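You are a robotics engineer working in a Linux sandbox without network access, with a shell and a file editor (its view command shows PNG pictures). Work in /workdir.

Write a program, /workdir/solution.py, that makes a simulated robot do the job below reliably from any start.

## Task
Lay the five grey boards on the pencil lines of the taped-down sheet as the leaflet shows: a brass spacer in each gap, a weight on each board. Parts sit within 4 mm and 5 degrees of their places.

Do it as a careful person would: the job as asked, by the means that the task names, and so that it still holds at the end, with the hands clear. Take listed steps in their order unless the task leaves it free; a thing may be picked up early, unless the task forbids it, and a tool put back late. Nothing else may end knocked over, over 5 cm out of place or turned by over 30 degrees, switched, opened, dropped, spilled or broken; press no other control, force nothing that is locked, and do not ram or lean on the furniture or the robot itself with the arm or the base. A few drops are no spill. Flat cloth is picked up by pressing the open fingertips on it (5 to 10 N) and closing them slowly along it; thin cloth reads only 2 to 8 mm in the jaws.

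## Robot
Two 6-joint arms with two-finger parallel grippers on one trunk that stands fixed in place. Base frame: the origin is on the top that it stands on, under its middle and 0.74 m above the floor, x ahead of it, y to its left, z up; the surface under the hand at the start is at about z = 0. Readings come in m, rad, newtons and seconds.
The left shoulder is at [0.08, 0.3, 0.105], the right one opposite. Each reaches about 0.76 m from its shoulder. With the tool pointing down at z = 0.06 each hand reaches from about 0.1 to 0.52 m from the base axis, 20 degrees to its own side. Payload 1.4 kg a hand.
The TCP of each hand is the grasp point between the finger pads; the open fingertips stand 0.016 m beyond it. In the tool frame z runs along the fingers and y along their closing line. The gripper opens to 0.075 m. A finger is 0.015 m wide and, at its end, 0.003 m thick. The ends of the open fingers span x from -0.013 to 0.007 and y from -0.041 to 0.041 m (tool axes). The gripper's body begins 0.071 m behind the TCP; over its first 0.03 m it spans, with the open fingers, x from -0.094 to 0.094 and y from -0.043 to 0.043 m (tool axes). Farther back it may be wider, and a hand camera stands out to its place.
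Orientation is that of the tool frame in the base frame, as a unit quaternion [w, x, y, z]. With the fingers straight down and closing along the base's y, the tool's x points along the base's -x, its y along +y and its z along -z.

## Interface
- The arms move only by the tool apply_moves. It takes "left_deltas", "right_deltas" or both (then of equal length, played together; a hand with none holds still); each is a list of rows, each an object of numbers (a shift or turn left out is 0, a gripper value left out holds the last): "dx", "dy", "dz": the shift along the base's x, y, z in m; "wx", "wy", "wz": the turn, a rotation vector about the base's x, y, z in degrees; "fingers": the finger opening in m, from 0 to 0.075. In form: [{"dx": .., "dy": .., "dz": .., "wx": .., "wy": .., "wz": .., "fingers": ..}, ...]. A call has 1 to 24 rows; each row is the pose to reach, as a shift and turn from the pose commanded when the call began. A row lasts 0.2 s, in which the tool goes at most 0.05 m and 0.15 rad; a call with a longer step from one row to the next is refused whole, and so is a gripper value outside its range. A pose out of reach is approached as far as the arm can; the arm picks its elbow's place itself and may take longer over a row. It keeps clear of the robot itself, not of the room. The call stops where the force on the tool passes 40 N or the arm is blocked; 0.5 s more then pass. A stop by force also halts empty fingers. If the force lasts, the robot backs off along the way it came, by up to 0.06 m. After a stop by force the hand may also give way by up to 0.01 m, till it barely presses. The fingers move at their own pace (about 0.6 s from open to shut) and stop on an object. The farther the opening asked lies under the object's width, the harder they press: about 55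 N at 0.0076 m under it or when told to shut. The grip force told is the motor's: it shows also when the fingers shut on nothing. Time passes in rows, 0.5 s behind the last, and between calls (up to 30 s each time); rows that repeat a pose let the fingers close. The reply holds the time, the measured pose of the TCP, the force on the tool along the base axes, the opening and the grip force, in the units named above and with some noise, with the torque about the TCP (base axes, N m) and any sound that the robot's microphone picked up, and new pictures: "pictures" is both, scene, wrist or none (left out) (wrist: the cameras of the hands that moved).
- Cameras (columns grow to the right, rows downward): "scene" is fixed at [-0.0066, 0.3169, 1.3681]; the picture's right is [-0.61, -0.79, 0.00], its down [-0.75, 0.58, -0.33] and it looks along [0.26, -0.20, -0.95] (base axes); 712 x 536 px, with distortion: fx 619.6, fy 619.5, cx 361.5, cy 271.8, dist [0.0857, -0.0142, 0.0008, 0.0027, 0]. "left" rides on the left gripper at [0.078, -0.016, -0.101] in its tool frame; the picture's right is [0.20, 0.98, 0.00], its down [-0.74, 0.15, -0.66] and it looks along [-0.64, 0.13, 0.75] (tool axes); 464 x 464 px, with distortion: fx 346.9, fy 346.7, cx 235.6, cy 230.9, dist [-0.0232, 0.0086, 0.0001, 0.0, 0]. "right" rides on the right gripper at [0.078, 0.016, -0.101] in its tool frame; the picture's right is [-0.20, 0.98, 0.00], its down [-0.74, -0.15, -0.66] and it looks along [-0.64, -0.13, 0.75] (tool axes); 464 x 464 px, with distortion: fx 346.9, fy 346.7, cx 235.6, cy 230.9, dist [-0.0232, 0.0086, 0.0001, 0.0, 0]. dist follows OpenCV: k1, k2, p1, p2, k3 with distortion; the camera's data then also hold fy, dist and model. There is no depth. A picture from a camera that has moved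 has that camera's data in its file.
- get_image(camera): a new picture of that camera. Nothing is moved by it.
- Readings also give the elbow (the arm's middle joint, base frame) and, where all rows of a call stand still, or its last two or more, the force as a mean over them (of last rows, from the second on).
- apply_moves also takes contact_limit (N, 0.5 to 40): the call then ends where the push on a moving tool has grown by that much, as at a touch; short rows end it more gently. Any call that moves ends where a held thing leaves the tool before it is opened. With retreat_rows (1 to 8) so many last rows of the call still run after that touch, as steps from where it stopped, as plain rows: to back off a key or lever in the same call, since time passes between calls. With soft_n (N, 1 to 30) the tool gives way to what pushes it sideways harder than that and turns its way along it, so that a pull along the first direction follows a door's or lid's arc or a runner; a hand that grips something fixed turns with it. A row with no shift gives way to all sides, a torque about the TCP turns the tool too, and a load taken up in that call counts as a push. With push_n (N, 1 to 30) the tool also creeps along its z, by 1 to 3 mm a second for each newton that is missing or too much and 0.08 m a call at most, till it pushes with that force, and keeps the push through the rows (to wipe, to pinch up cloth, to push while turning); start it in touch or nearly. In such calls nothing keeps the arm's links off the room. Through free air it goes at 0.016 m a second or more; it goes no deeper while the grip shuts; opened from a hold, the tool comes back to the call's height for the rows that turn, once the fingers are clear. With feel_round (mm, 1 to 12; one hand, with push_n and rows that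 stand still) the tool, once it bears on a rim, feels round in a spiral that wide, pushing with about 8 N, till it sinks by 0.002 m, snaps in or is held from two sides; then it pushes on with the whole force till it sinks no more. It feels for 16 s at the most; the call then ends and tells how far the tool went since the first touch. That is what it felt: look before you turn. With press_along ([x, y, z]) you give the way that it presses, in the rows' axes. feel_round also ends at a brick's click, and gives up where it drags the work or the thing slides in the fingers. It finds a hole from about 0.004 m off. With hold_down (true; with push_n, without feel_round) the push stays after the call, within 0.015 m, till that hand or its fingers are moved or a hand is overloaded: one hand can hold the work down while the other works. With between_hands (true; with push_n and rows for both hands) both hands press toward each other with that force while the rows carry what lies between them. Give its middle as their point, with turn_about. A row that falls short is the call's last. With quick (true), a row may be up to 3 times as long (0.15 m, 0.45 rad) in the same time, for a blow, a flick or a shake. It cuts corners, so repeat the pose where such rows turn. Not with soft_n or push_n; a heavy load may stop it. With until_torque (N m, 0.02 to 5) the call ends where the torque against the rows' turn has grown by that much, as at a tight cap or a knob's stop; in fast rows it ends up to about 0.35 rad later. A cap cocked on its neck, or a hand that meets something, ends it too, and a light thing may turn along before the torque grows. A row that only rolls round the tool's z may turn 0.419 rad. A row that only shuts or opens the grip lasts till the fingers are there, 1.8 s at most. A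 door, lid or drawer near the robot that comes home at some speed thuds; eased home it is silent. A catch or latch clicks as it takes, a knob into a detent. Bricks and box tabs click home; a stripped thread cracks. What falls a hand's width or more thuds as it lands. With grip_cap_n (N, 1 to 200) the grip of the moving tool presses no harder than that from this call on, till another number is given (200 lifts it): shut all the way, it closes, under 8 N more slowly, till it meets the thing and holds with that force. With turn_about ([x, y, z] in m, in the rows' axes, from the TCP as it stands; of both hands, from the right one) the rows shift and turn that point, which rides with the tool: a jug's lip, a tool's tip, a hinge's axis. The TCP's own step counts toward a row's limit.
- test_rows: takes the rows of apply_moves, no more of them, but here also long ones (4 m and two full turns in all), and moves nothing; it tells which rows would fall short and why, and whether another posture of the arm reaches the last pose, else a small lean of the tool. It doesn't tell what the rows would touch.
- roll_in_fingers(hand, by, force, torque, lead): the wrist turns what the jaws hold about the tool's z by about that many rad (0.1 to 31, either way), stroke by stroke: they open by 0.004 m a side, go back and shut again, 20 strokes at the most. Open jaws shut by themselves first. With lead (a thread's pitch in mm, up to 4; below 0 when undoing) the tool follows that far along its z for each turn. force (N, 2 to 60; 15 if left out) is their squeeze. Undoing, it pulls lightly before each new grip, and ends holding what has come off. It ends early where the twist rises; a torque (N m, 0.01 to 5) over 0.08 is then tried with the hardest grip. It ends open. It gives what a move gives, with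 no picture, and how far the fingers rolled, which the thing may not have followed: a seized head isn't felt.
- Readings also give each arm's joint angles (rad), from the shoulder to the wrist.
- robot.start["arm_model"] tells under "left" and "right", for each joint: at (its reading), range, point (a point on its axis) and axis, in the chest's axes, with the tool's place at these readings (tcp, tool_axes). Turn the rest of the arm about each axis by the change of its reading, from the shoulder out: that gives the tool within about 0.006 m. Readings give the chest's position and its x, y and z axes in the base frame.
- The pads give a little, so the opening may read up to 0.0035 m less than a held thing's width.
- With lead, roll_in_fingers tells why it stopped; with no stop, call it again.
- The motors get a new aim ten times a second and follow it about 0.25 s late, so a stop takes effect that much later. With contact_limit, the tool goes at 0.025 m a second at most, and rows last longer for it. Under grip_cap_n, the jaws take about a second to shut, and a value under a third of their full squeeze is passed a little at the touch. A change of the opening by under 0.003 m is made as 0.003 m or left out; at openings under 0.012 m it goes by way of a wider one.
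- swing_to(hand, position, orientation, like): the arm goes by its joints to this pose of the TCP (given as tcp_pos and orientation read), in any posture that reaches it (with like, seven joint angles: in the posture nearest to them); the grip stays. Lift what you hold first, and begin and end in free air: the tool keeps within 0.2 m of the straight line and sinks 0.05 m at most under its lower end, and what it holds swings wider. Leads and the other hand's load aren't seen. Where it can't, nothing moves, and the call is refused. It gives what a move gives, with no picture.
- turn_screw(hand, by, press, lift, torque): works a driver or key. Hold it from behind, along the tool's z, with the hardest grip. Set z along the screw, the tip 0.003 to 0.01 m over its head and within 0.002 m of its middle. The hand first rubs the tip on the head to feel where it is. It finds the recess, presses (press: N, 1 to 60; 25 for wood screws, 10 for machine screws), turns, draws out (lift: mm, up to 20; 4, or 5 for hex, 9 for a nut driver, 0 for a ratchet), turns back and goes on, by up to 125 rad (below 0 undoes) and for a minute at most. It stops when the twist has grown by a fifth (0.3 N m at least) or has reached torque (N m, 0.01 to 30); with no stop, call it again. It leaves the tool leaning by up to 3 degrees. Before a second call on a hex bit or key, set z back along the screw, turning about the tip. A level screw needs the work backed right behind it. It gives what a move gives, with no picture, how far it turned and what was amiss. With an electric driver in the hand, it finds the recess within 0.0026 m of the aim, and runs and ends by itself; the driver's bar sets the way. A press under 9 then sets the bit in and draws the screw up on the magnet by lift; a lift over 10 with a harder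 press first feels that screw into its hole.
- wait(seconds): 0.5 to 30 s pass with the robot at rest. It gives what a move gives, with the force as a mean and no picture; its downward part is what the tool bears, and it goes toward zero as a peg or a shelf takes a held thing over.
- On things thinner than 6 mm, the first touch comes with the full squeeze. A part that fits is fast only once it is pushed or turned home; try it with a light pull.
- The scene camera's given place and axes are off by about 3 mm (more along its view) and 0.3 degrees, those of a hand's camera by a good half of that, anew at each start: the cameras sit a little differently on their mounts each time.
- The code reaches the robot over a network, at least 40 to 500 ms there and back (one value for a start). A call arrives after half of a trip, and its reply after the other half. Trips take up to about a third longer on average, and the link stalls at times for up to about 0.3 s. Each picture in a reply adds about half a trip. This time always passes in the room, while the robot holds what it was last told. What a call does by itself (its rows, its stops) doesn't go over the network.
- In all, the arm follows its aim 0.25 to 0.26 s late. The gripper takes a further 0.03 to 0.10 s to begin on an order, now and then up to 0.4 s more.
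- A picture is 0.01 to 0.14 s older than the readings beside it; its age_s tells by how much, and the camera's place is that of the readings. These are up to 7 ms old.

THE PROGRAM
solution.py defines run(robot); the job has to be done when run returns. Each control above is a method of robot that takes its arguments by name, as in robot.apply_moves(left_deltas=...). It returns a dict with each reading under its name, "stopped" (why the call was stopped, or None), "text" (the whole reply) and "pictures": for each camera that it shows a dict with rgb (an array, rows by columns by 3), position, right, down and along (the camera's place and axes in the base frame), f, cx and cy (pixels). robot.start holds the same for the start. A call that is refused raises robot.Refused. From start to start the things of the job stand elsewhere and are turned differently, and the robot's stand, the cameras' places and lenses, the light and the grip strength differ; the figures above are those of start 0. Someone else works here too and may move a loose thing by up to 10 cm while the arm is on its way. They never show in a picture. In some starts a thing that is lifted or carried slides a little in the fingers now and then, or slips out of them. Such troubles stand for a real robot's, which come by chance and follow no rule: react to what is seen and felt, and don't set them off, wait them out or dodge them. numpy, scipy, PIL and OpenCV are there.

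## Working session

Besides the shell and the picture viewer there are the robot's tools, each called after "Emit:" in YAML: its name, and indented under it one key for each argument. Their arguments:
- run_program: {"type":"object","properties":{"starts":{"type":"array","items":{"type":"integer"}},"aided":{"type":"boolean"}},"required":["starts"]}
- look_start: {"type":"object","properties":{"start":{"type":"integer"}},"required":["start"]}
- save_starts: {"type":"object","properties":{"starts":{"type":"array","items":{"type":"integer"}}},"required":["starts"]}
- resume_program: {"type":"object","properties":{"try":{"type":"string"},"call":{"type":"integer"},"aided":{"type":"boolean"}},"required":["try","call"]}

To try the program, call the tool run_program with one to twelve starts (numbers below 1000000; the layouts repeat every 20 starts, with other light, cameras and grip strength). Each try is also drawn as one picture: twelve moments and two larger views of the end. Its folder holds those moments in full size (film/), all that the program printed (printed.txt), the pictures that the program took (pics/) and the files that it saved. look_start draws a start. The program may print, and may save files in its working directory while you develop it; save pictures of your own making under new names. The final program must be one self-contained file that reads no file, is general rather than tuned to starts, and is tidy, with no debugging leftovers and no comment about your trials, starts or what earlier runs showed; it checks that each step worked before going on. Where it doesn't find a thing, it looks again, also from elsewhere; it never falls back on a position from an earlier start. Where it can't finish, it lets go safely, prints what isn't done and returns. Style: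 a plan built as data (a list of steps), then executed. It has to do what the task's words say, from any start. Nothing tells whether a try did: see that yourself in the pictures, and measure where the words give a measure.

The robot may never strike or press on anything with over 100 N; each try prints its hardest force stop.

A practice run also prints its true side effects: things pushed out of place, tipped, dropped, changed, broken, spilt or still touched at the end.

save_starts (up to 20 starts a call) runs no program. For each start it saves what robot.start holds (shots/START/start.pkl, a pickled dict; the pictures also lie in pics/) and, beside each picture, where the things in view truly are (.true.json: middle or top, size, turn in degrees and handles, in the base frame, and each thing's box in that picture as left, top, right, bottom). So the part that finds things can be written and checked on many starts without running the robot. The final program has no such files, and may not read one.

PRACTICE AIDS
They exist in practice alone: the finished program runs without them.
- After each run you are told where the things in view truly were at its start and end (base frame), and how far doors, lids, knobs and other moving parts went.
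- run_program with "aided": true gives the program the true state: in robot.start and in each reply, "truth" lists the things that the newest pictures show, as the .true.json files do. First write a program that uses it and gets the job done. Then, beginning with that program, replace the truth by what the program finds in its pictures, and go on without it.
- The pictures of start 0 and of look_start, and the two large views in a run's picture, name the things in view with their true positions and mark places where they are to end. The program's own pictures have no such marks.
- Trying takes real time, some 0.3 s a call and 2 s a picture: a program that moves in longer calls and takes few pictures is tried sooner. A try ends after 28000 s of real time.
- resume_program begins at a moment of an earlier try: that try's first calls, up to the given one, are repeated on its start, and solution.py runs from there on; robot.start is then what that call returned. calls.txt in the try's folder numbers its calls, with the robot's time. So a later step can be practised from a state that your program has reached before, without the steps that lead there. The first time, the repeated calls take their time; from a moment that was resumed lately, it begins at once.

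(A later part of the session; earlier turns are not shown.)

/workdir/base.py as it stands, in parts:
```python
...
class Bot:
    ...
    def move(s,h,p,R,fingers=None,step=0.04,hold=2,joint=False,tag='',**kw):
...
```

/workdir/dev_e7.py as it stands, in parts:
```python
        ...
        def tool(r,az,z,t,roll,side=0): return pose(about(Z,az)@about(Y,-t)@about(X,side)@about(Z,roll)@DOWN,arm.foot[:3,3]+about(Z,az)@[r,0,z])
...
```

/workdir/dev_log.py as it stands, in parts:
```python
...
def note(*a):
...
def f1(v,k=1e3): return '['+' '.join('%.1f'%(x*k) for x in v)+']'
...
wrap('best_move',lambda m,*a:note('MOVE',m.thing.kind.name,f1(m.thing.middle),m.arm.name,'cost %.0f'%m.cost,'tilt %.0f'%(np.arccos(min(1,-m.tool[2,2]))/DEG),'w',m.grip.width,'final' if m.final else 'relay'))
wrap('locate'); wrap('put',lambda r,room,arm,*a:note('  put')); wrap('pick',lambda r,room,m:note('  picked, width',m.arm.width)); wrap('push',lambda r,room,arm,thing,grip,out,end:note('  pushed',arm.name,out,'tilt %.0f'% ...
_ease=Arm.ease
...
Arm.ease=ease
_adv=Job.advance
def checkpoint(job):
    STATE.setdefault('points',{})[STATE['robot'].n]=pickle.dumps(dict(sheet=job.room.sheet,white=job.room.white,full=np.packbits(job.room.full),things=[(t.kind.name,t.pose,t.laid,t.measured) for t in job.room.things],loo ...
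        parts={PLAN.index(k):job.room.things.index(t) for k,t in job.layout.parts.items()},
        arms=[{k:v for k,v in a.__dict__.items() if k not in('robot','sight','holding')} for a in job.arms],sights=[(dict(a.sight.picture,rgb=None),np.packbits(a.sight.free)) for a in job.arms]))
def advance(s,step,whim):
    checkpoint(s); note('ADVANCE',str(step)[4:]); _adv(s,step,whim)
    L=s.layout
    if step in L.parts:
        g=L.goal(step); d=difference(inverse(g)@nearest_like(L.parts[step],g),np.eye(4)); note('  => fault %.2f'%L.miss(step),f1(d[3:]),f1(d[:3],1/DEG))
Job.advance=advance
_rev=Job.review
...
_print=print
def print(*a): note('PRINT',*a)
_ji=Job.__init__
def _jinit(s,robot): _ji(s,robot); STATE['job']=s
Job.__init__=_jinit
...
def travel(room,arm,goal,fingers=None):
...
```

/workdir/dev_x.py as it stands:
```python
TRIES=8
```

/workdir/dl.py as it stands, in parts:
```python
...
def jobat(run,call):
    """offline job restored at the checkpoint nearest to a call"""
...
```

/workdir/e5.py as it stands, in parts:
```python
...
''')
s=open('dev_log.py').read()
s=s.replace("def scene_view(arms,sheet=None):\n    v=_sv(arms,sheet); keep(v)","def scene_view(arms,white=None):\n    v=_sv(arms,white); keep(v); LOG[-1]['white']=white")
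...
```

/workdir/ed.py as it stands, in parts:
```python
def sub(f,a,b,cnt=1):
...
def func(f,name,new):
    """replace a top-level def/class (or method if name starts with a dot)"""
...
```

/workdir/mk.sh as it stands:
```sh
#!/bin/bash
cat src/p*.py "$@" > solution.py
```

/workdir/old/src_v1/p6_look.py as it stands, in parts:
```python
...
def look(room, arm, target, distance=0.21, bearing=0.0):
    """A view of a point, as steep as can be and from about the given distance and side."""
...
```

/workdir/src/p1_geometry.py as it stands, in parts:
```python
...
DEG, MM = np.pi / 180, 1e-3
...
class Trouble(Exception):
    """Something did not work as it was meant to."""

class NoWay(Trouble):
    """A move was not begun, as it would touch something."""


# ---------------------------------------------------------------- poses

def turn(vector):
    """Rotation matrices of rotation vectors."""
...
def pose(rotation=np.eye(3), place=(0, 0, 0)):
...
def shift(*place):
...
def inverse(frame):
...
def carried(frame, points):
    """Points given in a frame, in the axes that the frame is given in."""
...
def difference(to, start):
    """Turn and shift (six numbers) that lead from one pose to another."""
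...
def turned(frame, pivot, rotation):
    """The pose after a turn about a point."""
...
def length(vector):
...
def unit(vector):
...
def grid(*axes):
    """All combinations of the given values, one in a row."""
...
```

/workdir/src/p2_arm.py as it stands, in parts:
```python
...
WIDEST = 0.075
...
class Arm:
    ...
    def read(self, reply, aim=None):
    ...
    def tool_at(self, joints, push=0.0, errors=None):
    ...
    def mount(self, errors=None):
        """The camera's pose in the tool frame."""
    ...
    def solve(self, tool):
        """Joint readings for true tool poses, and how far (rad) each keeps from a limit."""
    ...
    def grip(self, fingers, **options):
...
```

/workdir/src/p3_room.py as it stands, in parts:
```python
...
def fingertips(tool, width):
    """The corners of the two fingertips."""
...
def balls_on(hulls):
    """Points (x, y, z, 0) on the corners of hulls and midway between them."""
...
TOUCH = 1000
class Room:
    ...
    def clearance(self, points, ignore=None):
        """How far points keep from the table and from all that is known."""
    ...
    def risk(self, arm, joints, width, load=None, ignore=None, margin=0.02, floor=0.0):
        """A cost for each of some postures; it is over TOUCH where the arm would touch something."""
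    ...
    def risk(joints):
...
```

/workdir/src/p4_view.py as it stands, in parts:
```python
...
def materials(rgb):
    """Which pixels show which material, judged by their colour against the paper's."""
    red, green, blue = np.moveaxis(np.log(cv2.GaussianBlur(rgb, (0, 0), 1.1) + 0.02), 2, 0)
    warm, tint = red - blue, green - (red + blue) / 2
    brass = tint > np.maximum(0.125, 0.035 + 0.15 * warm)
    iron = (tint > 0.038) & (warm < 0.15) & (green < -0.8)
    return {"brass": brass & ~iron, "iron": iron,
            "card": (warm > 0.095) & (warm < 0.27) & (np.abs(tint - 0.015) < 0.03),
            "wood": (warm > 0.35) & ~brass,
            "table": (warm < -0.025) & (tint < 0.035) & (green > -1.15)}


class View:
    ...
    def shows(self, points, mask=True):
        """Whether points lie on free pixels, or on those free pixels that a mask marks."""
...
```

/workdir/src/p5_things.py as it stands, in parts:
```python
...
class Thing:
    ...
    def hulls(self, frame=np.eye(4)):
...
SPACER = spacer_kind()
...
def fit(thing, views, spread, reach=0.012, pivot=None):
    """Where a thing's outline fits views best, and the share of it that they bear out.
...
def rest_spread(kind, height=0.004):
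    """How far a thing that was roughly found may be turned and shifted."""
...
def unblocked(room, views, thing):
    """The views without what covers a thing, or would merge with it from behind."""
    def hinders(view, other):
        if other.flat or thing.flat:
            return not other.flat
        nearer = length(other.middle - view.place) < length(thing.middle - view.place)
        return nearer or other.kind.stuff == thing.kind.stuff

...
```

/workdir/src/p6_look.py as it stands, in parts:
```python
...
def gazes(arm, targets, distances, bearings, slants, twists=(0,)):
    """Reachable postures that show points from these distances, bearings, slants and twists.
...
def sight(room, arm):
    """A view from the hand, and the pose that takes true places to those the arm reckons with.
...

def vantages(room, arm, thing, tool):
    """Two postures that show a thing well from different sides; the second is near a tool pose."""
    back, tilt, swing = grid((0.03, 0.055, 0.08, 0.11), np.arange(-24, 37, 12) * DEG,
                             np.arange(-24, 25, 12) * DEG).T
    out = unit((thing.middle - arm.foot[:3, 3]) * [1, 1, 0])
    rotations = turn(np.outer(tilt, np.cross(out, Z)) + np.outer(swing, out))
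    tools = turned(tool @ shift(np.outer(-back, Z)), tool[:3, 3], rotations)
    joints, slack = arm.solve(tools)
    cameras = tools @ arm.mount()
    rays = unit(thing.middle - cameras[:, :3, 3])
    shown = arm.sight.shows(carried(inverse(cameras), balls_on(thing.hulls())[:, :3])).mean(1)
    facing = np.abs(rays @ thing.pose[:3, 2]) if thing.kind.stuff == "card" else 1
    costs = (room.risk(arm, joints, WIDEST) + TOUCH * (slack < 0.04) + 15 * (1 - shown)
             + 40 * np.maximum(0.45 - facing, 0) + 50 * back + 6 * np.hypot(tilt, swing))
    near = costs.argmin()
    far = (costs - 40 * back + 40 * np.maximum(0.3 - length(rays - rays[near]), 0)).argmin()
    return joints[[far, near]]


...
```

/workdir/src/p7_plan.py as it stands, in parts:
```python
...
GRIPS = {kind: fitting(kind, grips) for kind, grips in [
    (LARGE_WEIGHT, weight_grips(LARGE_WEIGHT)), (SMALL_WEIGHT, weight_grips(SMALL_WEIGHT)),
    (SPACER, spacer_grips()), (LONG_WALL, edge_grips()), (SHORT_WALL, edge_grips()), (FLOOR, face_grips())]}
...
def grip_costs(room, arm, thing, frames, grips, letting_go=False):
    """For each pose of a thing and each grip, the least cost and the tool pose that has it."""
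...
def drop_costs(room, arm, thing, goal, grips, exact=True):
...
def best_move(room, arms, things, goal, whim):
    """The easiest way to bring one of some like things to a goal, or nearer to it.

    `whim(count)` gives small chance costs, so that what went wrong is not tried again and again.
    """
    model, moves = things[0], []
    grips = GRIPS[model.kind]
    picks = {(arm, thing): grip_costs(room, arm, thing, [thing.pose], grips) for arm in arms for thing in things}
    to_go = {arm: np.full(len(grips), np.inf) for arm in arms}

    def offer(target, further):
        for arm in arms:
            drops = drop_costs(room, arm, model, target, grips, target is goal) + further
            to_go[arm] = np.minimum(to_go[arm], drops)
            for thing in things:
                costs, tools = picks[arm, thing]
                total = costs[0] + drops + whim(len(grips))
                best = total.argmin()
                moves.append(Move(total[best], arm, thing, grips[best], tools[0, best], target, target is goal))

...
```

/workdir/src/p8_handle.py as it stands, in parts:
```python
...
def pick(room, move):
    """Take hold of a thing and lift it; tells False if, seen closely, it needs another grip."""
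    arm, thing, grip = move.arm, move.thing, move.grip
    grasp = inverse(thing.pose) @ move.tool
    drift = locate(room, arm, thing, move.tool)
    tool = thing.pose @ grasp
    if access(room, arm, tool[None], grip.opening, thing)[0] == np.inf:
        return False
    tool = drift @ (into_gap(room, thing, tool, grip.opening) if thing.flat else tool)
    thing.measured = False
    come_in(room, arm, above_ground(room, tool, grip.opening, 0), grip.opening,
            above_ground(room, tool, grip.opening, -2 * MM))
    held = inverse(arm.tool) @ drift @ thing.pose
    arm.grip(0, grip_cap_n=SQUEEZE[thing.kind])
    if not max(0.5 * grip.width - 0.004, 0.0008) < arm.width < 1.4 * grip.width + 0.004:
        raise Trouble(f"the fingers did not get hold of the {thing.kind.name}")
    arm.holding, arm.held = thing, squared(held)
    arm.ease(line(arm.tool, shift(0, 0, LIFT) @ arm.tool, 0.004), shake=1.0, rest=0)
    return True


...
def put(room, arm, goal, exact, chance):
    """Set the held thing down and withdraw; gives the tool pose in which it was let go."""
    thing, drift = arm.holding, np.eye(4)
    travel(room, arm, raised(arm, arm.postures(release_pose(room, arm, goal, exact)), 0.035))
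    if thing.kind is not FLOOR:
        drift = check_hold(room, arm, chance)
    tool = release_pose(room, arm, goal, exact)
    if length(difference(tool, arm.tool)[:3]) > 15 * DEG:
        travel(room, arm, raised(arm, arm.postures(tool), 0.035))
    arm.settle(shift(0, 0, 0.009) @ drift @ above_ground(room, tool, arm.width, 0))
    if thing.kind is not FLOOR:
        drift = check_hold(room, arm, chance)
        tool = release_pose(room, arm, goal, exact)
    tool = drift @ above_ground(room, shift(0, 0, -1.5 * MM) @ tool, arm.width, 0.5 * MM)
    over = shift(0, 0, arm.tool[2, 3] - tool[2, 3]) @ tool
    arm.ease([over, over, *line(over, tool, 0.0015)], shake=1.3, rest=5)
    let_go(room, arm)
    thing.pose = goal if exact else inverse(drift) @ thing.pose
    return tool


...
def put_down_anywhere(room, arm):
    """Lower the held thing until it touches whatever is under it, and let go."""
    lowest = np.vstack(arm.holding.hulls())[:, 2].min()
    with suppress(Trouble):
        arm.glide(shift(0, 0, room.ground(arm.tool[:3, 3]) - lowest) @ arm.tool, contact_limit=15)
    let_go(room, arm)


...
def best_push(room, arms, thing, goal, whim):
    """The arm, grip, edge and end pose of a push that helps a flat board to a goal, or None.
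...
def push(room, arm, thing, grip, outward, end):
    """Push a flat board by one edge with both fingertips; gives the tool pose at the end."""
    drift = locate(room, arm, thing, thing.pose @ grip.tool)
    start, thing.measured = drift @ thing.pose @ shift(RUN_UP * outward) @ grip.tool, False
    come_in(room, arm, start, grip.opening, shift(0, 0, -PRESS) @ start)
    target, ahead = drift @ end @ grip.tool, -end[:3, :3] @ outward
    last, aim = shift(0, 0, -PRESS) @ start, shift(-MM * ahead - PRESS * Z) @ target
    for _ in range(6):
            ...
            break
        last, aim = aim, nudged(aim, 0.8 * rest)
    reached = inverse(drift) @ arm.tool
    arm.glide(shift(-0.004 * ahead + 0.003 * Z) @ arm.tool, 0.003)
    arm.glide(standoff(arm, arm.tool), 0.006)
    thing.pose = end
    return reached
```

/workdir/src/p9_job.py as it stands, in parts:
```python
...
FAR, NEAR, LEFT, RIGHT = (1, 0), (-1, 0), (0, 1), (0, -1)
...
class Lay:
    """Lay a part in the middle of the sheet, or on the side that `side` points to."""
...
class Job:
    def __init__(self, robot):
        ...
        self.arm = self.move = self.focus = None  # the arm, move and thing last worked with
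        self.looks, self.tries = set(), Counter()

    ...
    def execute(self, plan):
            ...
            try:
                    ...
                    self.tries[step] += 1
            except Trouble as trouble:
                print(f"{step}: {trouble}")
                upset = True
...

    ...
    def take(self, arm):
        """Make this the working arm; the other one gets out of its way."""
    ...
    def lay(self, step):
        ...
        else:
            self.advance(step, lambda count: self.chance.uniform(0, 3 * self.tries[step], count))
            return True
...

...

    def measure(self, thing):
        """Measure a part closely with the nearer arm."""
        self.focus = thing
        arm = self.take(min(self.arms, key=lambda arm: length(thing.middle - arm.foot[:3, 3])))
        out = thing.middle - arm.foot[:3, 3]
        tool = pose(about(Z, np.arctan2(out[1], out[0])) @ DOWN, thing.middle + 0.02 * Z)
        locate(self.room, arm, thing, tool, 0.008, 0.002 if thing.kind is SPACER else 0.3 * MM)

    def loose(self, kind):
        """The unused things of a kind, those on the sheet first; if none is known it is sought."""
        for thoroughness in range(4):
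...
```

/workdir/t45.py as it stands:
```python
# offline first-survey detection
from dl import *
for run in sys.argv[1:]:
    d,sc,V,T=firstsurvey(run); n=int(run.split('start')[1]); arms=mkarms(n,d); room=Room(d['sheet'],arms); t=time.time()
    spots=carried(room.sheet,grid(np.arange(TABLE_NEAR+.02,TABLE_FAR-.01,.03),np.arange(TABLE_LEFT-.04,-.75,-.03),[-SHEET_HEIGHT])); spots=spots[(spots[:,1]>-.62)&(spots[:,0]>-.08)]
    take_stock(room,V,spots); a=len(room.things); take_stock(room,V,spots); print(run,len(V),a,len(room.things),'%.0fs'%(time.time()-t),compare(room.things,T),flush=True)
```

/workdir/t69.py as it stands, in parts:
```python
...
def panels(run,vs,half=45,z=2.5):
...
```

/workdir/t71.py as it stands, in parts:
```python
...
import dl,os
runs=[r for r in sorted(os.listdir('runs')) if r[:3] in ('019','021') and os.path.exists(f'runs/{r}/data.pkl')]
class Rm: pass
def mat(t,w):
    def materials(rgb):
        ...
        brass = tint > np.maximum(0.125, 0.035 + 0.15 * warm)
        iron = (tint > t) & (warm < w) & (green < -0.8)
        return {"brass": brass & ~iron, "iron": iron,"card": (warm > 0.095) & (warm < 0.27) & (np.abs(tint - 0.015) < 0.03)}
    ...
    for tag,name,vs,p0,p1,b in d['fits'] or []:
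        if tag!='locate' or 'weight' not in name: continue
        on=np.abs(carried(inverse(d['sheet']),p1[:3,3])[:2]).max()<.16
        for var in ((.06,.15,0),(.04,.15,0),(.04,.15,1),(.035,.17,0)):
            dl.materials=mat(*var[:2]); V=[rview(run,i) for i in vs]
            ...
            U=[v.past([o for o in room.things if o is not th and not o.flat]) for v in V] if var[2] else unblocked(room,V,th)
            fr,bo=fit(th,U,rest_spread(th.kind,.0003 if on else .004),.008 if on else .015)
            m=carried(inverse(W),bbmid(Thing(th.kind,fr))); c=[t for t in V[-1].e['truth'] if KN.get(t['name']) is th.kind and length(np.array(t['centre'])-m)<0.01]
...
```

```bash
cd /workdir && python3 - <<'E'
from ed import *
func('p6','vantages','''
def two_sides(arm, thing, joints, costs, apart):
    """Of postures with their costs, two that show a thing from different sides; the better last."""
    cameras = arm.tool_at(joints) @ arm.mount()
    rays = unit(thing.middle - cameras[:, :3, 3])
    shown = arm.sight.shows(carried(inverse(cameras), balls_on(thing.hulls())[:, :3])).mean(1)
    facing = np.abs(rays @ thing.pose[:3, 2]) if thing.kind.stuff == "card" else 1
    costs = costs + 15 * (1 - shown) + 40 * np.maximum(0.45 - facing, 0)
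    best = costs[0].argmin()
    other = (costs[-1] + 40 * np.maximum(apart - length(rays - rays[best]), 0)).argmin()
    return costs[0, best], joints[[other, best]]


def close_ups(room, arm, thing, tool):
    """Two postures that show a thing; the second is so near a tool pose that it errs alike."""
    back, tilt, swing = grid((0.03, 0.055, 0.08, 0.11), np.arange(-24, 37, 12) * DEG,
                             np.arange(-24, 25, 12) * DEG).T
    out = unit((thing.middle - arm.foot[:3, 3]) * [1, 1, 0])
    rotations = turn(np.outer(tilt, np.cross(out, Z)) + np.outer(swing, out))
    joints, slack = arm.solve(turned(tool @ shift(np.outer(-back, Z)), tool[:3, 3], rotations))
    costs = room.risk(arm, joints, WIDEST) + TOUCH * (slack < 0.04) + 6 * np.hypot(tilt, swing)
    return two_sides(arm, thing, joints, costs + np.outer([50, 10], back), 0.3)[1]


def overlooks(room, arm, thing):
    """A cost and two postures that show a thing steeply, along with what lies round it."""
    joints = gazes(arm, [thing.middle], (0.19, 0.23), range(-60, 61, 20), range(8, 60, 10), (-30, 0, 30))
    if not len(joints):
        return np.inf, joints
    rays = unit(thing.middle - (arm.tool_at(joints) @ arm.mount())[:, :3, 3])
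    sight_lines = thing.middle - rays[:, None] * [[0.03], [0.045], [0.06]]
    hidden = room.clearance(sight_lines, thing).min(1) < 0.005
    costs = (room.risk(arm, joints, WIDEST) + 5 * hidden + 20 * (1 + rays[:, 2])
             + length(joints - arm.joints))
    return two_sides(arm, thing, joints, costs[None], 0.5)
''')
func('p6','locate','''
def locate(room, arm, thing, postures, reach=0.015, height=0.004):
    """Measure a thing closely from some postures; gives the drift of the last look.

    A thing that is not there is struck from the room.
    """
    views, thing.laid = [], False
    for joints in postures:
        travel(room, arm, joints, WIDEST)
        view, drift = sight(room, arm)
        views.append(view)
    views[-1].doubt = 0.1 * MM
    frame, borne = fit(thing, unblocked(room, views, thing), rest_spread(thing.kind, height), reach)
    if borne < 0.5:
        room.things.remove(thing)
        raise Trouble(f"the {thing.kind.name} is not where it was thought to be")
    thing.pose, thing.measured = frame, True
    return drift
''')
sub('p8','drift = locate(room, arm, thing, move.tool)','drift = locate(room, arm, thing, close_ups(room, arm, thing, move.tool))')
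sub('p8','drift = locate(room, arm, thing, thing.pose @ grip.tool)','drift = locate(room, arm, thing, close_ups(room, arm, thing, thing.pose @ grip.tool))')
sub('p8','"""Set the held thing down and withdraw; gives the tool pose in which it was let go."""','"""Set the held thing down and withdraw."""')
sub('p8','''    thing.pose = goal if exact else inverse(drift) @ thing.pose
    return tool
''','''    thing.pose = goal if exact else inverse(drift) @ thing.pose
''')
sub('p8','"""Push a flat board by one edge with both fingertips; gives the tool pose at the end."""','"""Push a flat board by one edge with both fingertips."""')
sub('p8','    reached = inverse(drift) @ arm.tool\n','')
sub('p8','''    thing.pose = end
    return reached
''','''    thing.pose = end
''')
sub('p8','whim(len(grips))','whim(arm, grips)')
sub('p7','whim(len(grips))','whim(arm, grips)')
sub('p7','`whim(count)` gives small chance costs, so that what went wrong is not tried again and again.','`whim(arm, grips)` gives further costs, so that what went wrong is not tried again and again.')
func('p9','.advance','''
    def advance(self, step):
        """Bring a part to its place or nearer to it."""
        def whim(arm, grips):
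            return (self.chance.uniform(0, 3 * self.tries[step], len(grips))
                    + [10 * self.failures[step, arm, grip] for grip in grips])

        room, goal, parts = self.room, self.layout.goal(step), self.layout.parts
        self.focus = thing = parts.get(step)
        if thing and thing.flat and (how := best_push(room, self.arms, thing, goal, whim)):
            push(room, self.take(how[0]), thing, *how[1:])
            return
        things = [thing] if thing else self.loose(step.kind)
        self.focus = self.chance.choice(things)
        self.move = move = best_move(room, self.arms, things, goal, whim)
        self.focus = move.thing
        self.take(move.arm)
        parts.pop(step, None)
        try:
            if pick(room, move):
                put(room, move.arm, move.goal, move.final, self.chance)
                if move.final:
                    parts[step] = move.thing
        except Trouble:
            self.failures[step, move.arm, move.grip] += 1
            raise
''')
func('p9','.measure','''
    def measure(self, thing):
        """Measure a part on the sheet closely, with the arm that has the better view."""
        self.focus = thing
        options = {arm: overlooks(self.room, arm, thing) for arm in self.arms}
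        arm = min(self.arms, key=lambda arm: options[arm][0] + 3 * (arm is not self.arm))
        reach = 0.008 if len(self.layout.parts) > 1 else 0.03
        locate(self.room, self.take(arm), thing, options[arm][1], reach,
               0.002 if thing.kind is SPACER else 0.3 * MM)
''')
sub('p9','self.advance(step, lambda count: self.chance.uniform(0, 3 * self.tries[step], count))','self.advance(step)')
sub('p9','self.looks, self.tries = set(), Counter()','self.looks, self.tries, self.failures = set(), Counter(), Counter()')
sub('p1','''class NoWay(Trouble):
    """A move was not begun, as it would touch something."""
''','''class NoWay(Trouble):
    """A move was not begun, as it would touch something."""


MISHAPS = (Trouble, ValueError, IndexError, cv2.error)  # odd pictures can upset the reckoning
''')
sub('p9','''            except Trouble as trouble:
                print(f"{step}: {trouble}")''','''            except MISHAPS as trouble:
                print(f"{step}: {trouble}")''')
sub('p9','with suppress(Trouble):','with suppress(*MISHAPS):',9)
s=open('dev_log.py').read()
s=s.replace('''def advance(s,step,whim):
    checkpoint(s); note('ADVANCE',str(step)[4:]); _adv(s,step,whim)
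    L=s.layout
    if step in L.parts:
''','''def advance(s,step):
    checkpoint(s); note('ADVANCE',str(step)[4:]); _adv(s,step)
_me=Job.measure
def measure(s,thing):
    _me(s,thing); L=s.layout
    for step in [k for k,t in L.parts.items() if t is thing]:
''').replace("Job.advance=advance","Job.advance=advance; Job.measure=measure")
s=s.replace(""",'tilt %.0f'%(np.arccos(min(1,-r[2,2]))/DEG),'miss',f1(difference(r,end@grip.tool)[3:]),f1(difference(r,end@grip.tool)[:3],1/DEG)))""",""",'tilt %.0f'%(np.arccos(min(1,-(end@grip.tool)[2,2]))/DEG),'miss [] []'))""")
s=s.replace("def print(*a): note('PRINT',*a)","def print(*a):\n    import sys; e=sys.exc_info()[1]; note('PRINT',*a)\n    if e is not None and not isinstance(e,Trouble): note('CRASH',traceback.format_exc()[-1500:])")
open('dev_log.py','w').write(s)
E
cat ev.py; python3 ev.py 019_start105 | cut -c1-260 | grep -n -i "left the\|stopped\|!"
```

```text
# compact events: ev.py run [from] [to]
import sys,re
run=sys.argv[1]; a=int(sys.argv[2]) if len(sys.argv)>2 else 0; b=int(sys.argv[3]) if len(sys.argv)>3 else 10**9
out=''
for l in open(f'runs/{run}/events.txt'):
    m=re.match(r'\s*(\d+)\s+(\d+) (.*)',l)
    if not m:
        if 'Error' in l or 'Trouble' in l: out+=' !!'+l.strip()[:150]
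        continue
    n,t,x=int(m[1]),m[2],m[3].strip()
    if not a<=n<=b or x.startswith('calibrated'): continue
    if x.startswith('ADVANCE'): w=x.split(); out+=f'\n{n} {w[1][:2]}{w[2][:2] if w[2][0]!="(" else ""}{x.split("(")[1][:1].upper()}:'
    elif x.startswith('MOVE'): m=re.match(r'.*\[(.*)\] (\w)\w+ cost (\d+) tilt (\d+) w (\S+) (\w)',x); out+=f' {m[2].upper()}c{m[3]}t{m[4]}w{float(m[5])*1e3:.0f}{"" if m[6]=="f" else ">"}'
    elif x.startswith('fit'):
        m=re.match(r'fit (\w)\w+ .*? \[(\d+).*?\] (\S+) \[(.*)\] \[(.*)\]',x); d=[float(v) for v in m[4].split()]; r=[float(v) for v in m[5].split()]
        out+=f' {m[1]}{m[2]}({m[3][1:]},{sum(v*v for v in d)**.5:.0f}mm,{sum(v*v for v in r)**.5:.0f}°)'
    elif x.startswith('picked'): out+=f' w{float(x.split()[-1])*1e3:.1f}'
    elif x.startswith('pushed'): out+=' push'+x.split()[1][0].upper()+re.sub(r'[ .]','',x[x.index('['):x.index(']')+1]).replace('-0','0')+'t'+x.split('tilt ')[1].split()[0]
    elif x=='put': out+=' put'
    elif x.startswith('=>'): out+=' =>'+x[8:]
    elif x.startswith('PRINT'): out+=' !'+x.split(': ',1)[-1][:70]
    elif x.startswith('stock'): out+=' stock%d'%(len(x.split())-2)
    elif x.startswith('REVIEW'): out+=f'\n{n} REVIEW'
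    elif x.startswith(('STOP','TEXT')): out+=f' <{n} '+x[:int(sys.argv[4]) if len(sys.argv)>4 else 110]+'>'
    else: out+=' '+x[:100]
print(out)
15:370 spR: Lc5t43w12 l112(.85,1mm,1°) w11.2 <381 STOP stopped in row 4 (left hand): the held thing left the tool; the commanded pose is now the measured one st> !the left arm stopped short (stopped in row 4 (left hand): the held thi stock13 l119(.77,0mm,1°) l121
16:418 spN: Rc7t43w12 l130(.75,3mm,1°) w11.1 <429 STOP stopped in row 5 (right hand): the held thing left the tool; the commanded pose is now the measured one s> !the right arm stopped short (stopped in row 5 (right hand): the held t stock14
20:492 smweL: Lc2t0w18 l152(.82,3mm,2°) w16.9 <503 STOP stopped in row 6 (left hand): the held thing left the tool; the commanded pose is now the measured one st> !the left arm stopped short (stopped in row 6 (left hand): the held thi stock13
26:677 REVIEW stock14 flagged !PRINT All steps are done. END 212 views
```

```bash
cd /workdir && cat > t76.py <<'E'
from dl import *
wh=lambda a,g:np.zeros(len(g))
job=jobat('021_start117',372); m=best_move(job.room,job.arms,job.loose(SPACER),job.layout.goal(Lay(SPACER,NEAR)),wh); print(m.cost,m.arm.name,m.final,m.grip.width)
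print(np.degrees(close_ups(job.room,m.arm,m.thing,m.tool)))
for run,c in(('021_start109',798),('019_start106',900),('019_start113',900)):
  job=jobat(run,c)
  for st,th in job.layout.parts.items():
    s=str(st)[4:].ljust(24); t=time.time()
    for arm in job.arms:
        c,j=overlooks(job.room,arm,th)
        if len(j): r=unit(th.middle-(arm.tool_at(j)@arm.mount())[:,:3,3]); s+=' %s c%.0f slant %s apart %.2f |'%(arm.name[0],c,(np.arccos(-r[:,2])/DEG).round(),length(r[0]-r[1]))
    print(s,'%.1fs'%(time.time()-t))
E
python3 t76.py
```

```text
45.010108948426904 left False 0.026
[[ 62.44  45.23  63.03  62.61 132.05 -91.75]
 [ 54.34  55.83  37.19  80.11 115.81 -99.73]]
floor board (middle)     l c9 slant [28.  8.] apart 0.52 | r c9 slant [28. 18.] apart 0.61 | 0.3s
large weight (middle)    l c2 slant [28.  8.] apart 0.52 | r c2 slant [18. 18.] apart 0.54 | 0.2s
long wall (right)        l c9 slant [48. 18.] apart 0.61 | r c8 slant [48. 18.] apart 0.61 | 0.2s
long wall (left)         l c7 slant [48.  8.] apart 0.88 | r c6 slant [48. 38.] apart 0.49 | 0.2s
short wall (far)         l c9 slant [48. 48.] apart 0.51 | r c7 slant [48. 48.] apart 0.51 | 0.2s
short wall (near)        l c2 slant [38.  8.] apart 0.56 | r c2 slant [38. 18.] apart 0.56 | 0.2s
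spacer (far)             l c3 slant [18. 18.] apart 0.54 | r c3 slant [28. 28.] apart 0.81 | 0.2s
spacer (right)           l c3 slant [28.  8.] apart 0.52 | r c1 slant [38.  8.] apart 0.53 | 0.2s
spacer (near)            l c2 slant [28.  8.] apart 0.52 | r c1 slant [28.  8.] apart 0.52 | 0.2s
spacer (left)            l c2 slant [38.  8.] apart 0.56 | r c2 slant [28. 18.] apart 0.68 | 0.2s
small weight (far)       l c4 slant [28. 18.] apart 0.68 | r c5 slant [38. 38.] apart 0.79 | 0.2s
small weight (left)      l c2 slant [28.  8.] apart 0.52 | r c4 slant [38. 28.] apart 0.84 | 0.2s
small weight (right)     l c3 slant [28.  8.] apart 0.52 | r c1 slant [28.  8.] apart 0.52 | 0.2s
floor board (middle)     l c7 slant [28.  8.] apart 0.48 | r c12 slant [38.  8.] apart 0.64 | 0.4s
large weight (middle)    l c1 slant [28.  8.] apart 0.48 | r c3 slant [28.  8.] apart 0.52 | 0.3s
long wall (right)        l c1 slant [38.  8.] apart 0.53 | r c4 slant [28. 18.] apart 0.52 | 0.3s
long wall (left)         l c1 slant [38.  8.] apart 0.72 | r c10 slant [48. 48.] apart 0.51 | 0.2s
short wall (far)         l c2 slant [28. 18.] apart 0.52 | r c5 slant [38. 28.] apart 0.57 | 0.2s
floor board (middle)     l c10 slant [28. 18.] apart 0.52 | r c15 slant [48. 58.] apart 0.57 | 0.4s
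large weight (middle)    l c2 slant [28.  8.] apart 0.52 | r c8 slant [58. 48.] apart 0.57 | 0.3s
long wall (right)        l c7 slant [48.  8.] apart 0.80 | r c8 slant [48. 48.] apart 0.51 | 0.3s
long wall (left)         l c6 slant [ 8. 38.] apart 0.52 | 0.2s
short wall (far)         l c6 slant [38. 38.] apart 0.62 | r c15 slant [58. 58.] apart 0.29 | 0.2s
short wall (near)        l c6 slant [ 8. 38.] apart 0.64 | r c8 slant [58. 48.] apart 0.57 | 0.3s
spacer (left)            l c2 slant [28.  8.] apart 0.52 | r c10 slant [58. 58.] apart 0.29 | 0.2s
spacer (right)           l c2 slant [28.  8.] apart 0.52 | r c6 slant [48. 38.] apart 0.70 | 0.3s
spacer (near)            l c2 slant [28.  8.] apart 0.48 | r c8 slant [48. 48.] apart 0.51 | 0.3s
spacer (far)             l c2 slant [28.  8.] apart 0.52 | r c10 slant [58. 58.] apart 0.58 | 0.2s
small weight (far)       l c2 slant [28.  8.] apart 0.56 | r c10 slant [58. 58.] apart 0.00 | 0.2s
small weight (left)      l c2 slant [28.  8.] apart 0.52 | 0.2s
small weight (right)     l c2 slant [28.  8.] apart 0.52 | r c6 slant [48. 38.] apart 0.49 | 0.3s
small weight (near)      l c2 slant [28.  8.] apart 0.48 | r c8 slant [48. 48.] apart 0.51 | 0.2s
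```

```bash
cd /workdir && cat > t77.py <<'E'
from dl import *
import dl
wh=lambda a,g:np.zeros(len(g))
job=jobat('021_start117',372); room=job.room; th=job.loose(SPACER)[0]; G=GRIPS[SPACER]
for F in (0.04,0):
  dl.FIXTURES=F
  for arm in job.arms:
    c,t=grip_costs(room,arm,th,[th.pose],G); d=drop_costs(room,arm,th,job.layout.goal(Lay(SPACER,NEAR)),G)
    print(arm.name,[('w%d'%(G[i].width*1e3),int(np.degrees(np.arcsin(t[0,i,2,0]))),int(c[0,i]),d[i].round().item()) for i in np.argsort(c[0])[:8] if c[0,i]<1e4])
  m=best_move(job.room,job.arms,[th],job.layout.goal(Lay(SPACER,NEAR)),wh); print(m.cost,m.arm.name,m.final,m.grip.width,m.tool[2,0])
E
python3 t77.py; python3 ev.py 021_start117 430 500 | cut -c1-200
```

```text
left [('w26', 27, 28, 21.0), ('w26', 39, 34, inf), ('w26', 17, 43, 9.0), ('w26', -42, 48, inf), ('w12', -28, 52, 3.0), ('w26', -47, 52, inf), ('w12', -28, 55, 3.0), ('w12', -36, 55, 2.0)]
right [('w26', -35, 38, inf), ('w26', -27, 45, inf), ('w26', -42, 45, inf), ('w26', -47, 51, inf), ('w20', -42, 52, 0.0), ('w20', -42, 53, 2.0), ('w20', -42, 53, 18.0), ('w26', -17, 54, inf)]
45.010108948426904 left False 0.026 0.46344151114855836
left [('w26', 39, 10, inf), ('w26', 27, 23, 21.0), ('w26', -47, 28, inf), ('w26', -51, 29, inf), ('w26', -42, 35, inf), ('w26', 17, 43, 9.0), ('w12', -28, 52, 3.0), ('w20', -47, 54, inf)]
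right [('w26', -47, 26, inf), ('w26', -51, 28, inf), ('w26', -42, 32, inf), ('w20', -47, 34, 1.0), ('w20', -47, 36, inf), ('w20', -47, 38, 25.0), ('w20', -42, 38, 0.0), ('w26', -35, 38, inf)]
28.378683854809026 left False 0.026 0.6375500473058003
 l126(.90,1mm,0°) !the left fingers met something stock14
452 spN: Rc30t48w26> l133(.68,2mm,2°) w25.2 p135(.75,1mm,1°) p136(.65,0mm,0°) put
470 spN: Lc5t18w12 l137(.93,2mm,4°) w11.5 p139(.84,0mm,1°) p140(.84,1mm,2°) put l141(.84,1mm,4°) => 0.50 [-0.7 -0.4 -0.1] [3.9 0.4 -0.2]
493 REVIEW stock14 flagged 5
```

```bash
cd /workdir && ./mk.sh dev_log.py dev_x.py && python3 -c "import solution"
```

```text
(no output)
```

Emit:
run_program:
  starts: [140]
  aided: true

```text
start 140: the program ran to its end; ended at 1354 s after 628 calls; force stops 0; side effects: none; picture: runs/023_start140/film.png
truly, at the start (base frame, m): grey floor board middle [0.515, -0.3, 0.061], turned 0.0 degrees; long wall board middle [0.47, 0.391, 0.021], turned -90.0 degrees; long wall board middle [0.472, 0.3, 0.021], turned -92.0 degrees; short wall board middle [0.316, 0.389, 0.021], turned -95.0 degrees; short wall board middle [0.315, 0.306, 0.021], turned -92.0 degrees; brass spacer middle [0.366, -0.197, 0.019], turned 102.0 degrees; brass spacer middle [0.35, -0.116, 0.012], turned -90.0 degrees; brass spacer middle [0.25, -0.217, 0.016], turned -139.0 degrees; brass spacer middle [0.158, -0.242, 0.012], turned 124.0 degrees; large iron weight middle [0.442, -0.179, 0.022], turned 1.0 degrees; small iron weight middle [0.383, -0.362, 0.022], turned 47.0 degrees; small iron weight middle [0.58, -0.19, 0.022], turned -31.0 degrees; small iron weight middle [0.441, -0.283, 0.022], turned -69.0 degrees; small iron weight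 middle [0.589, -0.29, 0.022], turned -124.0 degrees; six-sided bottom board middle [0.33, -0.475, 0.059], turned -180.0 degrees; pressing pad middle [0.465, -0.475, 0.015], turned -90.0 degrees
truly, at the end (base frame, m): grey floor board middle [0.375, 0.06, 0.013], turned -90.0 degrees; long wall board middle [0.376, 0.147, 0.013], turned -91.0 degrees; long wall board middle [0.374, -0.027, 0.013], turned -90.0 degrees; short wall board middle [0.276, 0.06, 0.013], turned 180.0 degrees; short wall board middle [0.472, 0.06, 0.013], turned 180.0 degrees; brass spacer middle [0.443, 0.061, 0.024], turned 180.0 degrees; brass spacer middle [0.376, 0.002, 0.024], turned -90.0 degrees; brass spacer middle [0.374, 0.118, 0.024], turned 90.0 degrees; brass spacer middle [0.305, 0.058, 0.024], turned 179.0 degrees; large iron weight middle [0.376, 0.059, 0.036], turned 17.0 degrees; small iron weight middle [0.375, 0.151, 0.036], turned 71.0 degrees; small iron weight middle [0.276, 0.06, 0.036], turned -26.0 degrees; small iron weight middle [0.474, 0.061, 0.036], turned -5.0 degrees; small iron weight middle [0.375, -0.029, 0.036], turned -117.0 degrees; six-sided bottom board middle [0.33, -0.475, 0.059], turned -180.0 degrees; small wall board middle [0.31, -0.615, 0.029], turned -90.0 degrees
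```

```bash
cd /workdir; python3 ev.py 023_start140 | cut -c1-230; python3 t68.py 023 | grep True_
```

```text
 stock14
120 flboM: Rc18t21w2 l53(.82,1mm,0°) w1.9 put l55(.88,8mm,0°) => 1.96 [-1.7 7.7 0.3] [-0.4 0.0 -0.2]
148 flboM: l57(.91,1mm,0°) pushL[010]t4 l59(.80,1mm,1°) => 0.45 [-1.5 1.0 0.1] [0.5 0.6 -0.1]
167 flboM: l61(.84,1mm,0°) pushL[-100]t0 l63(.79,0mm,1°) => 0.22 [0.3 0.8 0.1] [-0.5 0.0 -0.3]
182 laweM: Rc2t20w18 l65(.92,1mm,1°) w17.1 p67(.86,0mm,0°) p68(.83,0mm,1°) put l69(.87,1mm,2°) => 0.23 [0.6 -0.6 0.2] [0.0 0.3 2.2]
207 lowaR: Lc11t10w50 l71(.88,2mm,0°) w49.4 p73(.70,0mm,0°) p74(.65,0mm,0°) put l75(.88,1mm,1°) => 0.31 [0.9 -0.1 0.3] [0.5 -0.2 0.2]
231 lowaL: Lc10t10w50 l77(.93,1mm,1°) w49.4 p79(.78,1mm,0°) p80(.64,0mm,0°) put l81(.84,2mm,1°) => 0.65 [2.3 -0.9 0.3] [0.0 1.0 -0.6]
253 lowaL: l83(.69,3mm,1°) pushL[100]t14 l85(.85,2mm,1°) => 0.52 [1.6 -0.9 0.4] [0.3 0.9 -0.5]
269 shwaF: Lc12t10w50 l87(.94,1mm,0°) w49.4 p89(.71,0mm,0°) p90(.53,0mm,0°) put l91(.77,1mm,0°) => 0.46 [-0.5 -0.4 0.4] [-0.1 -0.2 -0.0]
290 shwaN: Lc16t1w50 l93(.91,1mm,0°) w49.4 p95(.37,0mm,1°) p96(.45,0mm,0°) put l97(.86,2mm,1°) => 0.08 [0.0 -1.7 -0.0] [0.4 0.5 0.0]
311 shwaN: Lc22t10w50 l99(.87,1mm,1°) w49.4 p101(.43,0mm,0°) p102(.66,0mm,0°) put l103(.79,1mm,1°) => 0.63 [0.2 1.0 0.2] [0.9 0.3 -0.3]
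332 REVIEW stock14 flagged
343 spF: Rc4t31w12 l110(.83,1mm,0°) w11.0 p112(.78,1mm,0°) p113(.83,1mm,1°) put l114(.85,2mm,2°) => 0.46 [-1.6 -0.0 0.0] [1.5 -0.6 0.3]
365 spL: Rc6t18w12 l116(.89,3mm,1°) w11.8 p118(.82,1mm,1°) p119(.83,0mm,0°) put l120(.86,1mm,2°) => 0.27 [-0.4 -0.3 0.2] [2.0 0.8 0.2]
389 spR: Rc10t35w26 l122(.81,1mm,3°) w25.5 p124(.77,0mm,1°) p125(.87,1mm,0°) put l126(.90,1mm,3°) => 0.38 [-1.0 -0.2 0.5] [3.0 -0.3 0.2]
412 spN: Lc22t42w12 l128(.84,5mm,1°) w11.8 p130(.36,1mm,1°) p130(.74,1mm,1°) p130(.69,1mm,2°) p130(.71,1mm,1°) p130(.71,3mm,7°) p130(.70,1mm,2°) p131(.77,1mm,1°) put l132(.83,1mm,5°) => 0.59 [-1.3 -0.0 0.6] [-4.8 -0.1 -0.5]
437 REVIEW stock14 flagged 10 12 l139(.87,1mm,2°) => 0.37 [-1.5 -1.1 0.1] [-0.4 -0.0 -0.1] l141(.91,0mm,3°) => 0.27 [-1.1 -0.1 0.7] [0.6 -0.9 0.2]
457 smweF: Rc3t38w18 l143(.92,1mm,1°) w16.7 p145(.73,1mm,1°) p146(.64,0mm,0°) put l147(.70,3mm,3°) => 0.74 [0.5 2.9 -0.0] [0.2 0.8 3.2]
481 smweF: Lc4t31w18 l149(.70,0mm,3°) w16.7 p151(.59,1mm,1°) p152(.65,0mm,0°) put l153(.69,1mm,5°) => 0.27 [-1.0 -0.3 -0.1] [0.0 -0.5 -4.6]
508 smweL: Rc3t30w18 l155(.91,1mm,2°) w16.7 p157(.82,1mm,1°) p158(.65,0mm,0°) put l159(.73,2mm,2°) => 0.47 [0.6 1.8 -0.3] [-0.3 -0.5 -2.2]
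534 smweR: Rc3t30w18 l161(.91,4mm,2°) w16.7 p163(.85,1mm,0°) p164(.67,1mm,0°) put l165(.67,0mm,1°) => 0.10 [-0.1 0.4 0.0] [0.5 -0.1 0.3]
560 smweN: Rc3t38w18 l167(.92,2mm,1°) w16.7 p169(.72,1mm,1°) p170(.74,1mm,0°) put l171(.61,3mm,1°) => 0.78 [2.9 -1.2 0.0] [0.2 -0.4 -1.4]
585 smweN: Lc2t10w18 l173(.63,1mm,4°) w16.7 p175(.76,1mm,1°) p176(.77,0mm,1°) put l177(.61,1mm,3°) => 0.15 [0.6 -0.1 0.1] [0.0 0.2 -2.7]
607 REVIEW stock14 flagged 12 13 l184(.91,0mm,1°) => 0.34 [-1.3 0.0 0.4] [0.4 -0.4 0.3] l186(.85,0mm,1°) => 0.60 [-1.5 0.2 0.2] [-4.8 0.7 -0.6] !PRINT All steps are done. END 188 views
('floor board', np.True_, True) 5 [0.79 0.79 0.8  0.84 0.91]
('large weight', np.True_, True) 1 [0.87 0.87 0.87 0.87 0.87]
('long wall', np.True_, True) 4 [0.69 0.71 0.8  0.85 0.87]
('short wall', np.True_, True) 4 [0.77 0.77 0.79 0.83 0.87]
('small weight', np.True_, True) 8 [0.61 0.61 0.62 0.68 0.72]
('spacer', np.True_, True) 8 [0.83 0.84 0.85 0.87 0.91]
('floor board', np.True_) mean [ 0.5  0.3 -0.1] sd [0.4 0.8 0.5] max xy 1.7
('large weight', np.True_) mean [-0.3  0.4  0.3] sd [0. 0. 0.] max xy 0.4
('long wall', np.True_) mean [0.1 0.1 0.6] sd [1.  0.2 0.1] max xy 1.5
('short wall', np.True_) mean [0.3 0.8 0.4] sd [0.3 0.4 0.2] max xy 1.3
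('small weight', np.True_) mean [ 0.3  0.2 -0.1] sd [0.4 0.3 0.2] max xy 0.9
('spacer', np.True_) mean [ 0.2  0.5 -0. ] sd [0.3 0.3 0.2] max xy 1.0
```

```bash
cd /workdir && cat > t78.py <<'E'
from t69 import *
cv2.imwrite('v/a.png',np.hstack([panels('023_start140',[i,i+1],40,2.5) for i in (147,159,165,171,177,173)])[...,::-1])
E
python3 t78.py
```

```text
(no output)
```

View /workdir/v/a.png

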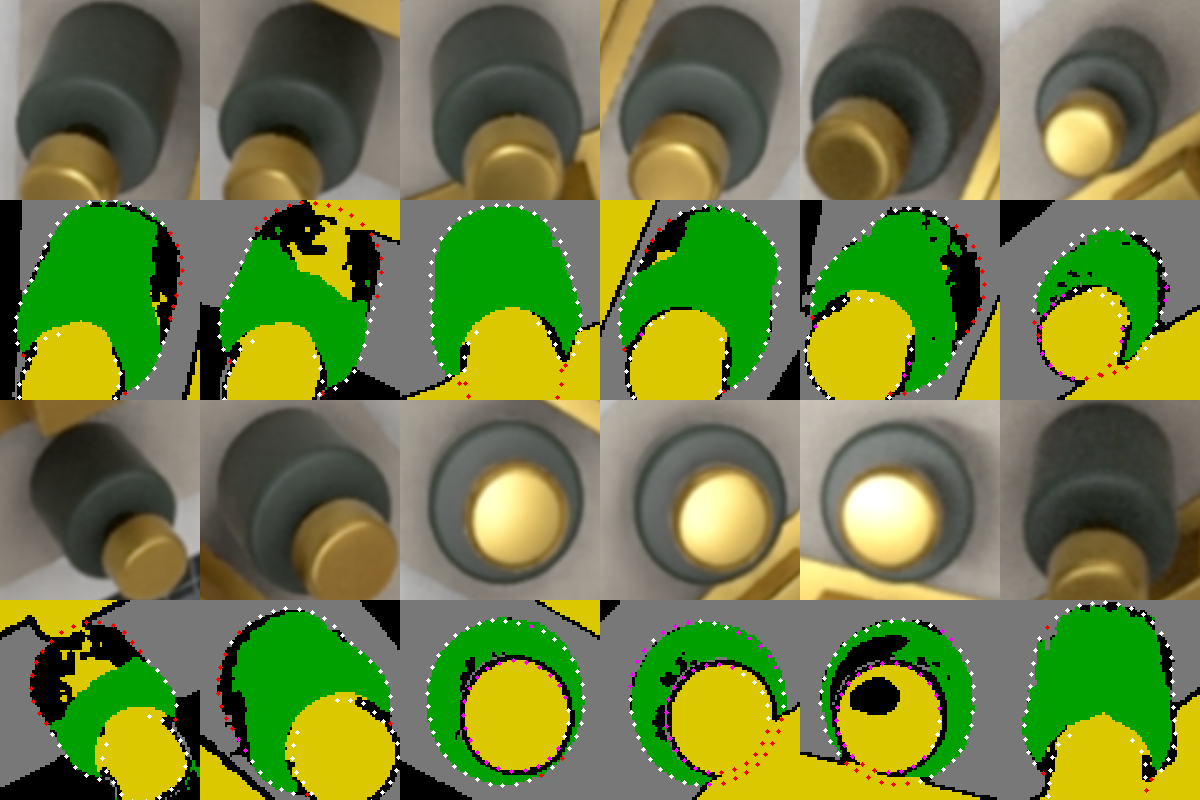

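```bash
cd /workdir && python3 - <<'E'
s=open('t71.py').read()
s=s.replace("('019','021')","('019','021','023')").replace("(warm < w)","(warm < np.interp(green,[-1.5,-1.0],[w,0.15]))").replace("((.06,.15,0),(.04,.15,0),(.04,.15,1),(.035,.17,0))","((.038,.15,0),(.038,.35,0),(.038,.5,0),(.038,.5,1))").replace("'weight' not in name","name not in ('small weight','spacer')").replace("rest_spread(th.kind,.0003 if on else .004)","rest_spread(th.kind,(.002 if name=='spacer' else .0003) if on else .004)")
open('t71.py','w').write(s)
E
time python3 t71.py
```

```text
('small weight', np.False_, (0.038, 0.15, 0)) 49 [0.59 0.7  0.86 0.9 ] [ 0.24 -0.26  0.03] [0.77 0.91 0.88] 2.8
('small weight', np.False_, (0.038, 0.35, 0)) 49 [0.55 0.72 0.87 0.9 ] [ 0.24 -0.27  0.03] [0.75 0.92 0.88] 2.8
('small weight', np.False_, (0.038, 0.5, 0)) 49 [0.58 0.75 0.88 0.91] [ 0.23 -0.27  0.05] [0.75 0.91 0.88] 2.9
('small weight', np.False_, (0.038, 0.5, 1)) 49 [0.58 0.75 0.88 0.91] [ 0.23 -0.27  0.05] [0.75 0.91 0.88] 2.9
('small weight', np.True_, (0.038, 0.15, 0)) 65 [0.6  0.63 0.72 0.79] [0.23 0.24 0.02] [0.45 0.45 0.24] 1.5
('small weight', np.True_, (0.038, 0.35, 0)) 65 [0.62 0.65 0.77 0.84] [0.22 0.24 0.04] [0.44 0.45 0.24] 1.5
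('small weight', np.True_, (0.038, 0.5, 0)) 65 [0.62 0.66 0.78 0.85] [0.22 0.23 0.04] [0.44 0.45 0.24] 1.5
('small weight', np.True_, (0.038, 0.5, 1)) 65 [0.66 0.72 0.82 0.87] [0.24 0.24 0.03] [0.44 0.45 0.24] 1.5
('spacer', np.False_, (0.038, 0.15, 0)) 72 [0.61 0.66 0.78 0.87] [ 0.13 -0.45  0.38] [1.05 1.11 1.1 ] 5.8
('spacer', np.False_, (0.038, 0.35, 0)) 72 [0.61 0.65 0.78 0.87] [ 0.12 -0.45  0.39] [1.06 1.11 1.09] 5.8
('spacer', np.False_, (0.038, 0.5, 0)) 72 [0.59 0.66 0.77 0.87] [ 0.13 -0.45  0.37] [1.06 1.11 1.1 ] 5.9
('spacer', np.False_, (0.038, 0.5, 1)) 72 [0.59 0.67 0.77 0.87] [ 0.19 -0.44  0.36] [1.09 1.11 1.14] 5.9
('spacer', np.True_, (0.038, 0.15, 0)) 127 [0.53 0.67 0.85 0.88] [ 0.01 -0.09  0.02] [0.88 0.98 1.  ] 5.2
('spacer', np.True_, (0.038, 0.35, 0)) 127 [0.53 0.67 0.85 0.88] [ 0.01 -0.09  0.02] [0.88 0.98 1.  ] 5.2
('spacer', np.True_, (0.038, 0.5, 0)) 127 [0.53 0.67 0.85 0.88] [ 0.01 -0.09  0.02] [0.88 0.98 1.  ] 5.2
('spacer', np.True_, (0.038, 0.5, 1)) 127 [0.53 0.67 0.85 0.88] [ 0.   -0.1   0.02] [0.88 0.98 1.  ] 5.2
real	2m11.563s
user	2m10.423s
sys	0m1.160s
```

```bash
cd /workdir && python3 - <<'E'
from ed import *
sub('p4','iron = (tint > 0.038) & (warm < 0.15) & (green < -0.8)','iron = (tint > 0.038) & (warm < np.interp(green, [-1.5, -1], [0.45, 0.15])) & (green < -0.8)')
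sub('p5','return nearer or other.kind.stuff == thing.kind.stuff','return nearer or other.kind.stuff in [solid.stuff for solid in thing.kind.solids]')
E
(python3 t45.py 021_start102 021_start108 021_start109 019_start104 019_start105 019_start113 > v/o1.txt &) ; python3 t45.py 021_start117 019_start106 019_start107 019_start111 019_start116 019_start118 023_start140; sleep 5; cat v/o1.txt
```

```text
021_start117 24 14 14 59s 
019_start106 20 12 12 51s MISS short wall board [0.172, 0.49, 0.021]; MISS short wall board [0.167, 0.406, 0.021]; spacer [ 3.3 -1.4 -2.8] 1 0
019_start107 22 14 14 66s 
019_start111 23 14 14 74s 
019_start116 22 14 14 53s 
019_start118 25 14 14 42s 
023_start140 31 14 14 40s small weight [ 2.4 -4.3 -1.5] 0 0
021_start102 25 14 14 58s spacer [-0.3  0.6  2.3] 29 39
021_start108 27 14 14 53s 
021_start109 28 14 14 49s 
019_start104 21 14 14 53s spacer [ 1.9 -4.9 -2.7] 1 0
019_start105 22 13 13 50s MISS brass spacer [0.155, -0.17, 0.012]; spacer [ 2.3  2.2 -2.6] 1 0
019_start113 27 14 14 62s 
```

```bash
cd /workdir && grep -n "iron = " src/p4_view.py && grep -n "return nearer" src/p5_things.py && ./mk.sh dev_log.py dev_x.py && python3 -c "import solution" && python3 t76.py | head -4
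```

```text
16:    iron = (tint > 0.038) & (warm < np.interp(green, [-1.5, -1], [0.45, 0.15])) & (green < -0.8)
209:        return nearer or other.kind.stuff in [solid.stuff for solid in thing.kind.solids]
45.010108948426904 left False 0.026
[[ 62.44  45.23  63.03  62.61 132.05 -91.75]
 [ 54.34  55.83  37.19  80.11 115.81 -99.73]]
floor board (middle)     l c9 slant [28.  8.] apart 0.52 | r c9 slant [28. 18.] apart 0.61 | 0.5s
```

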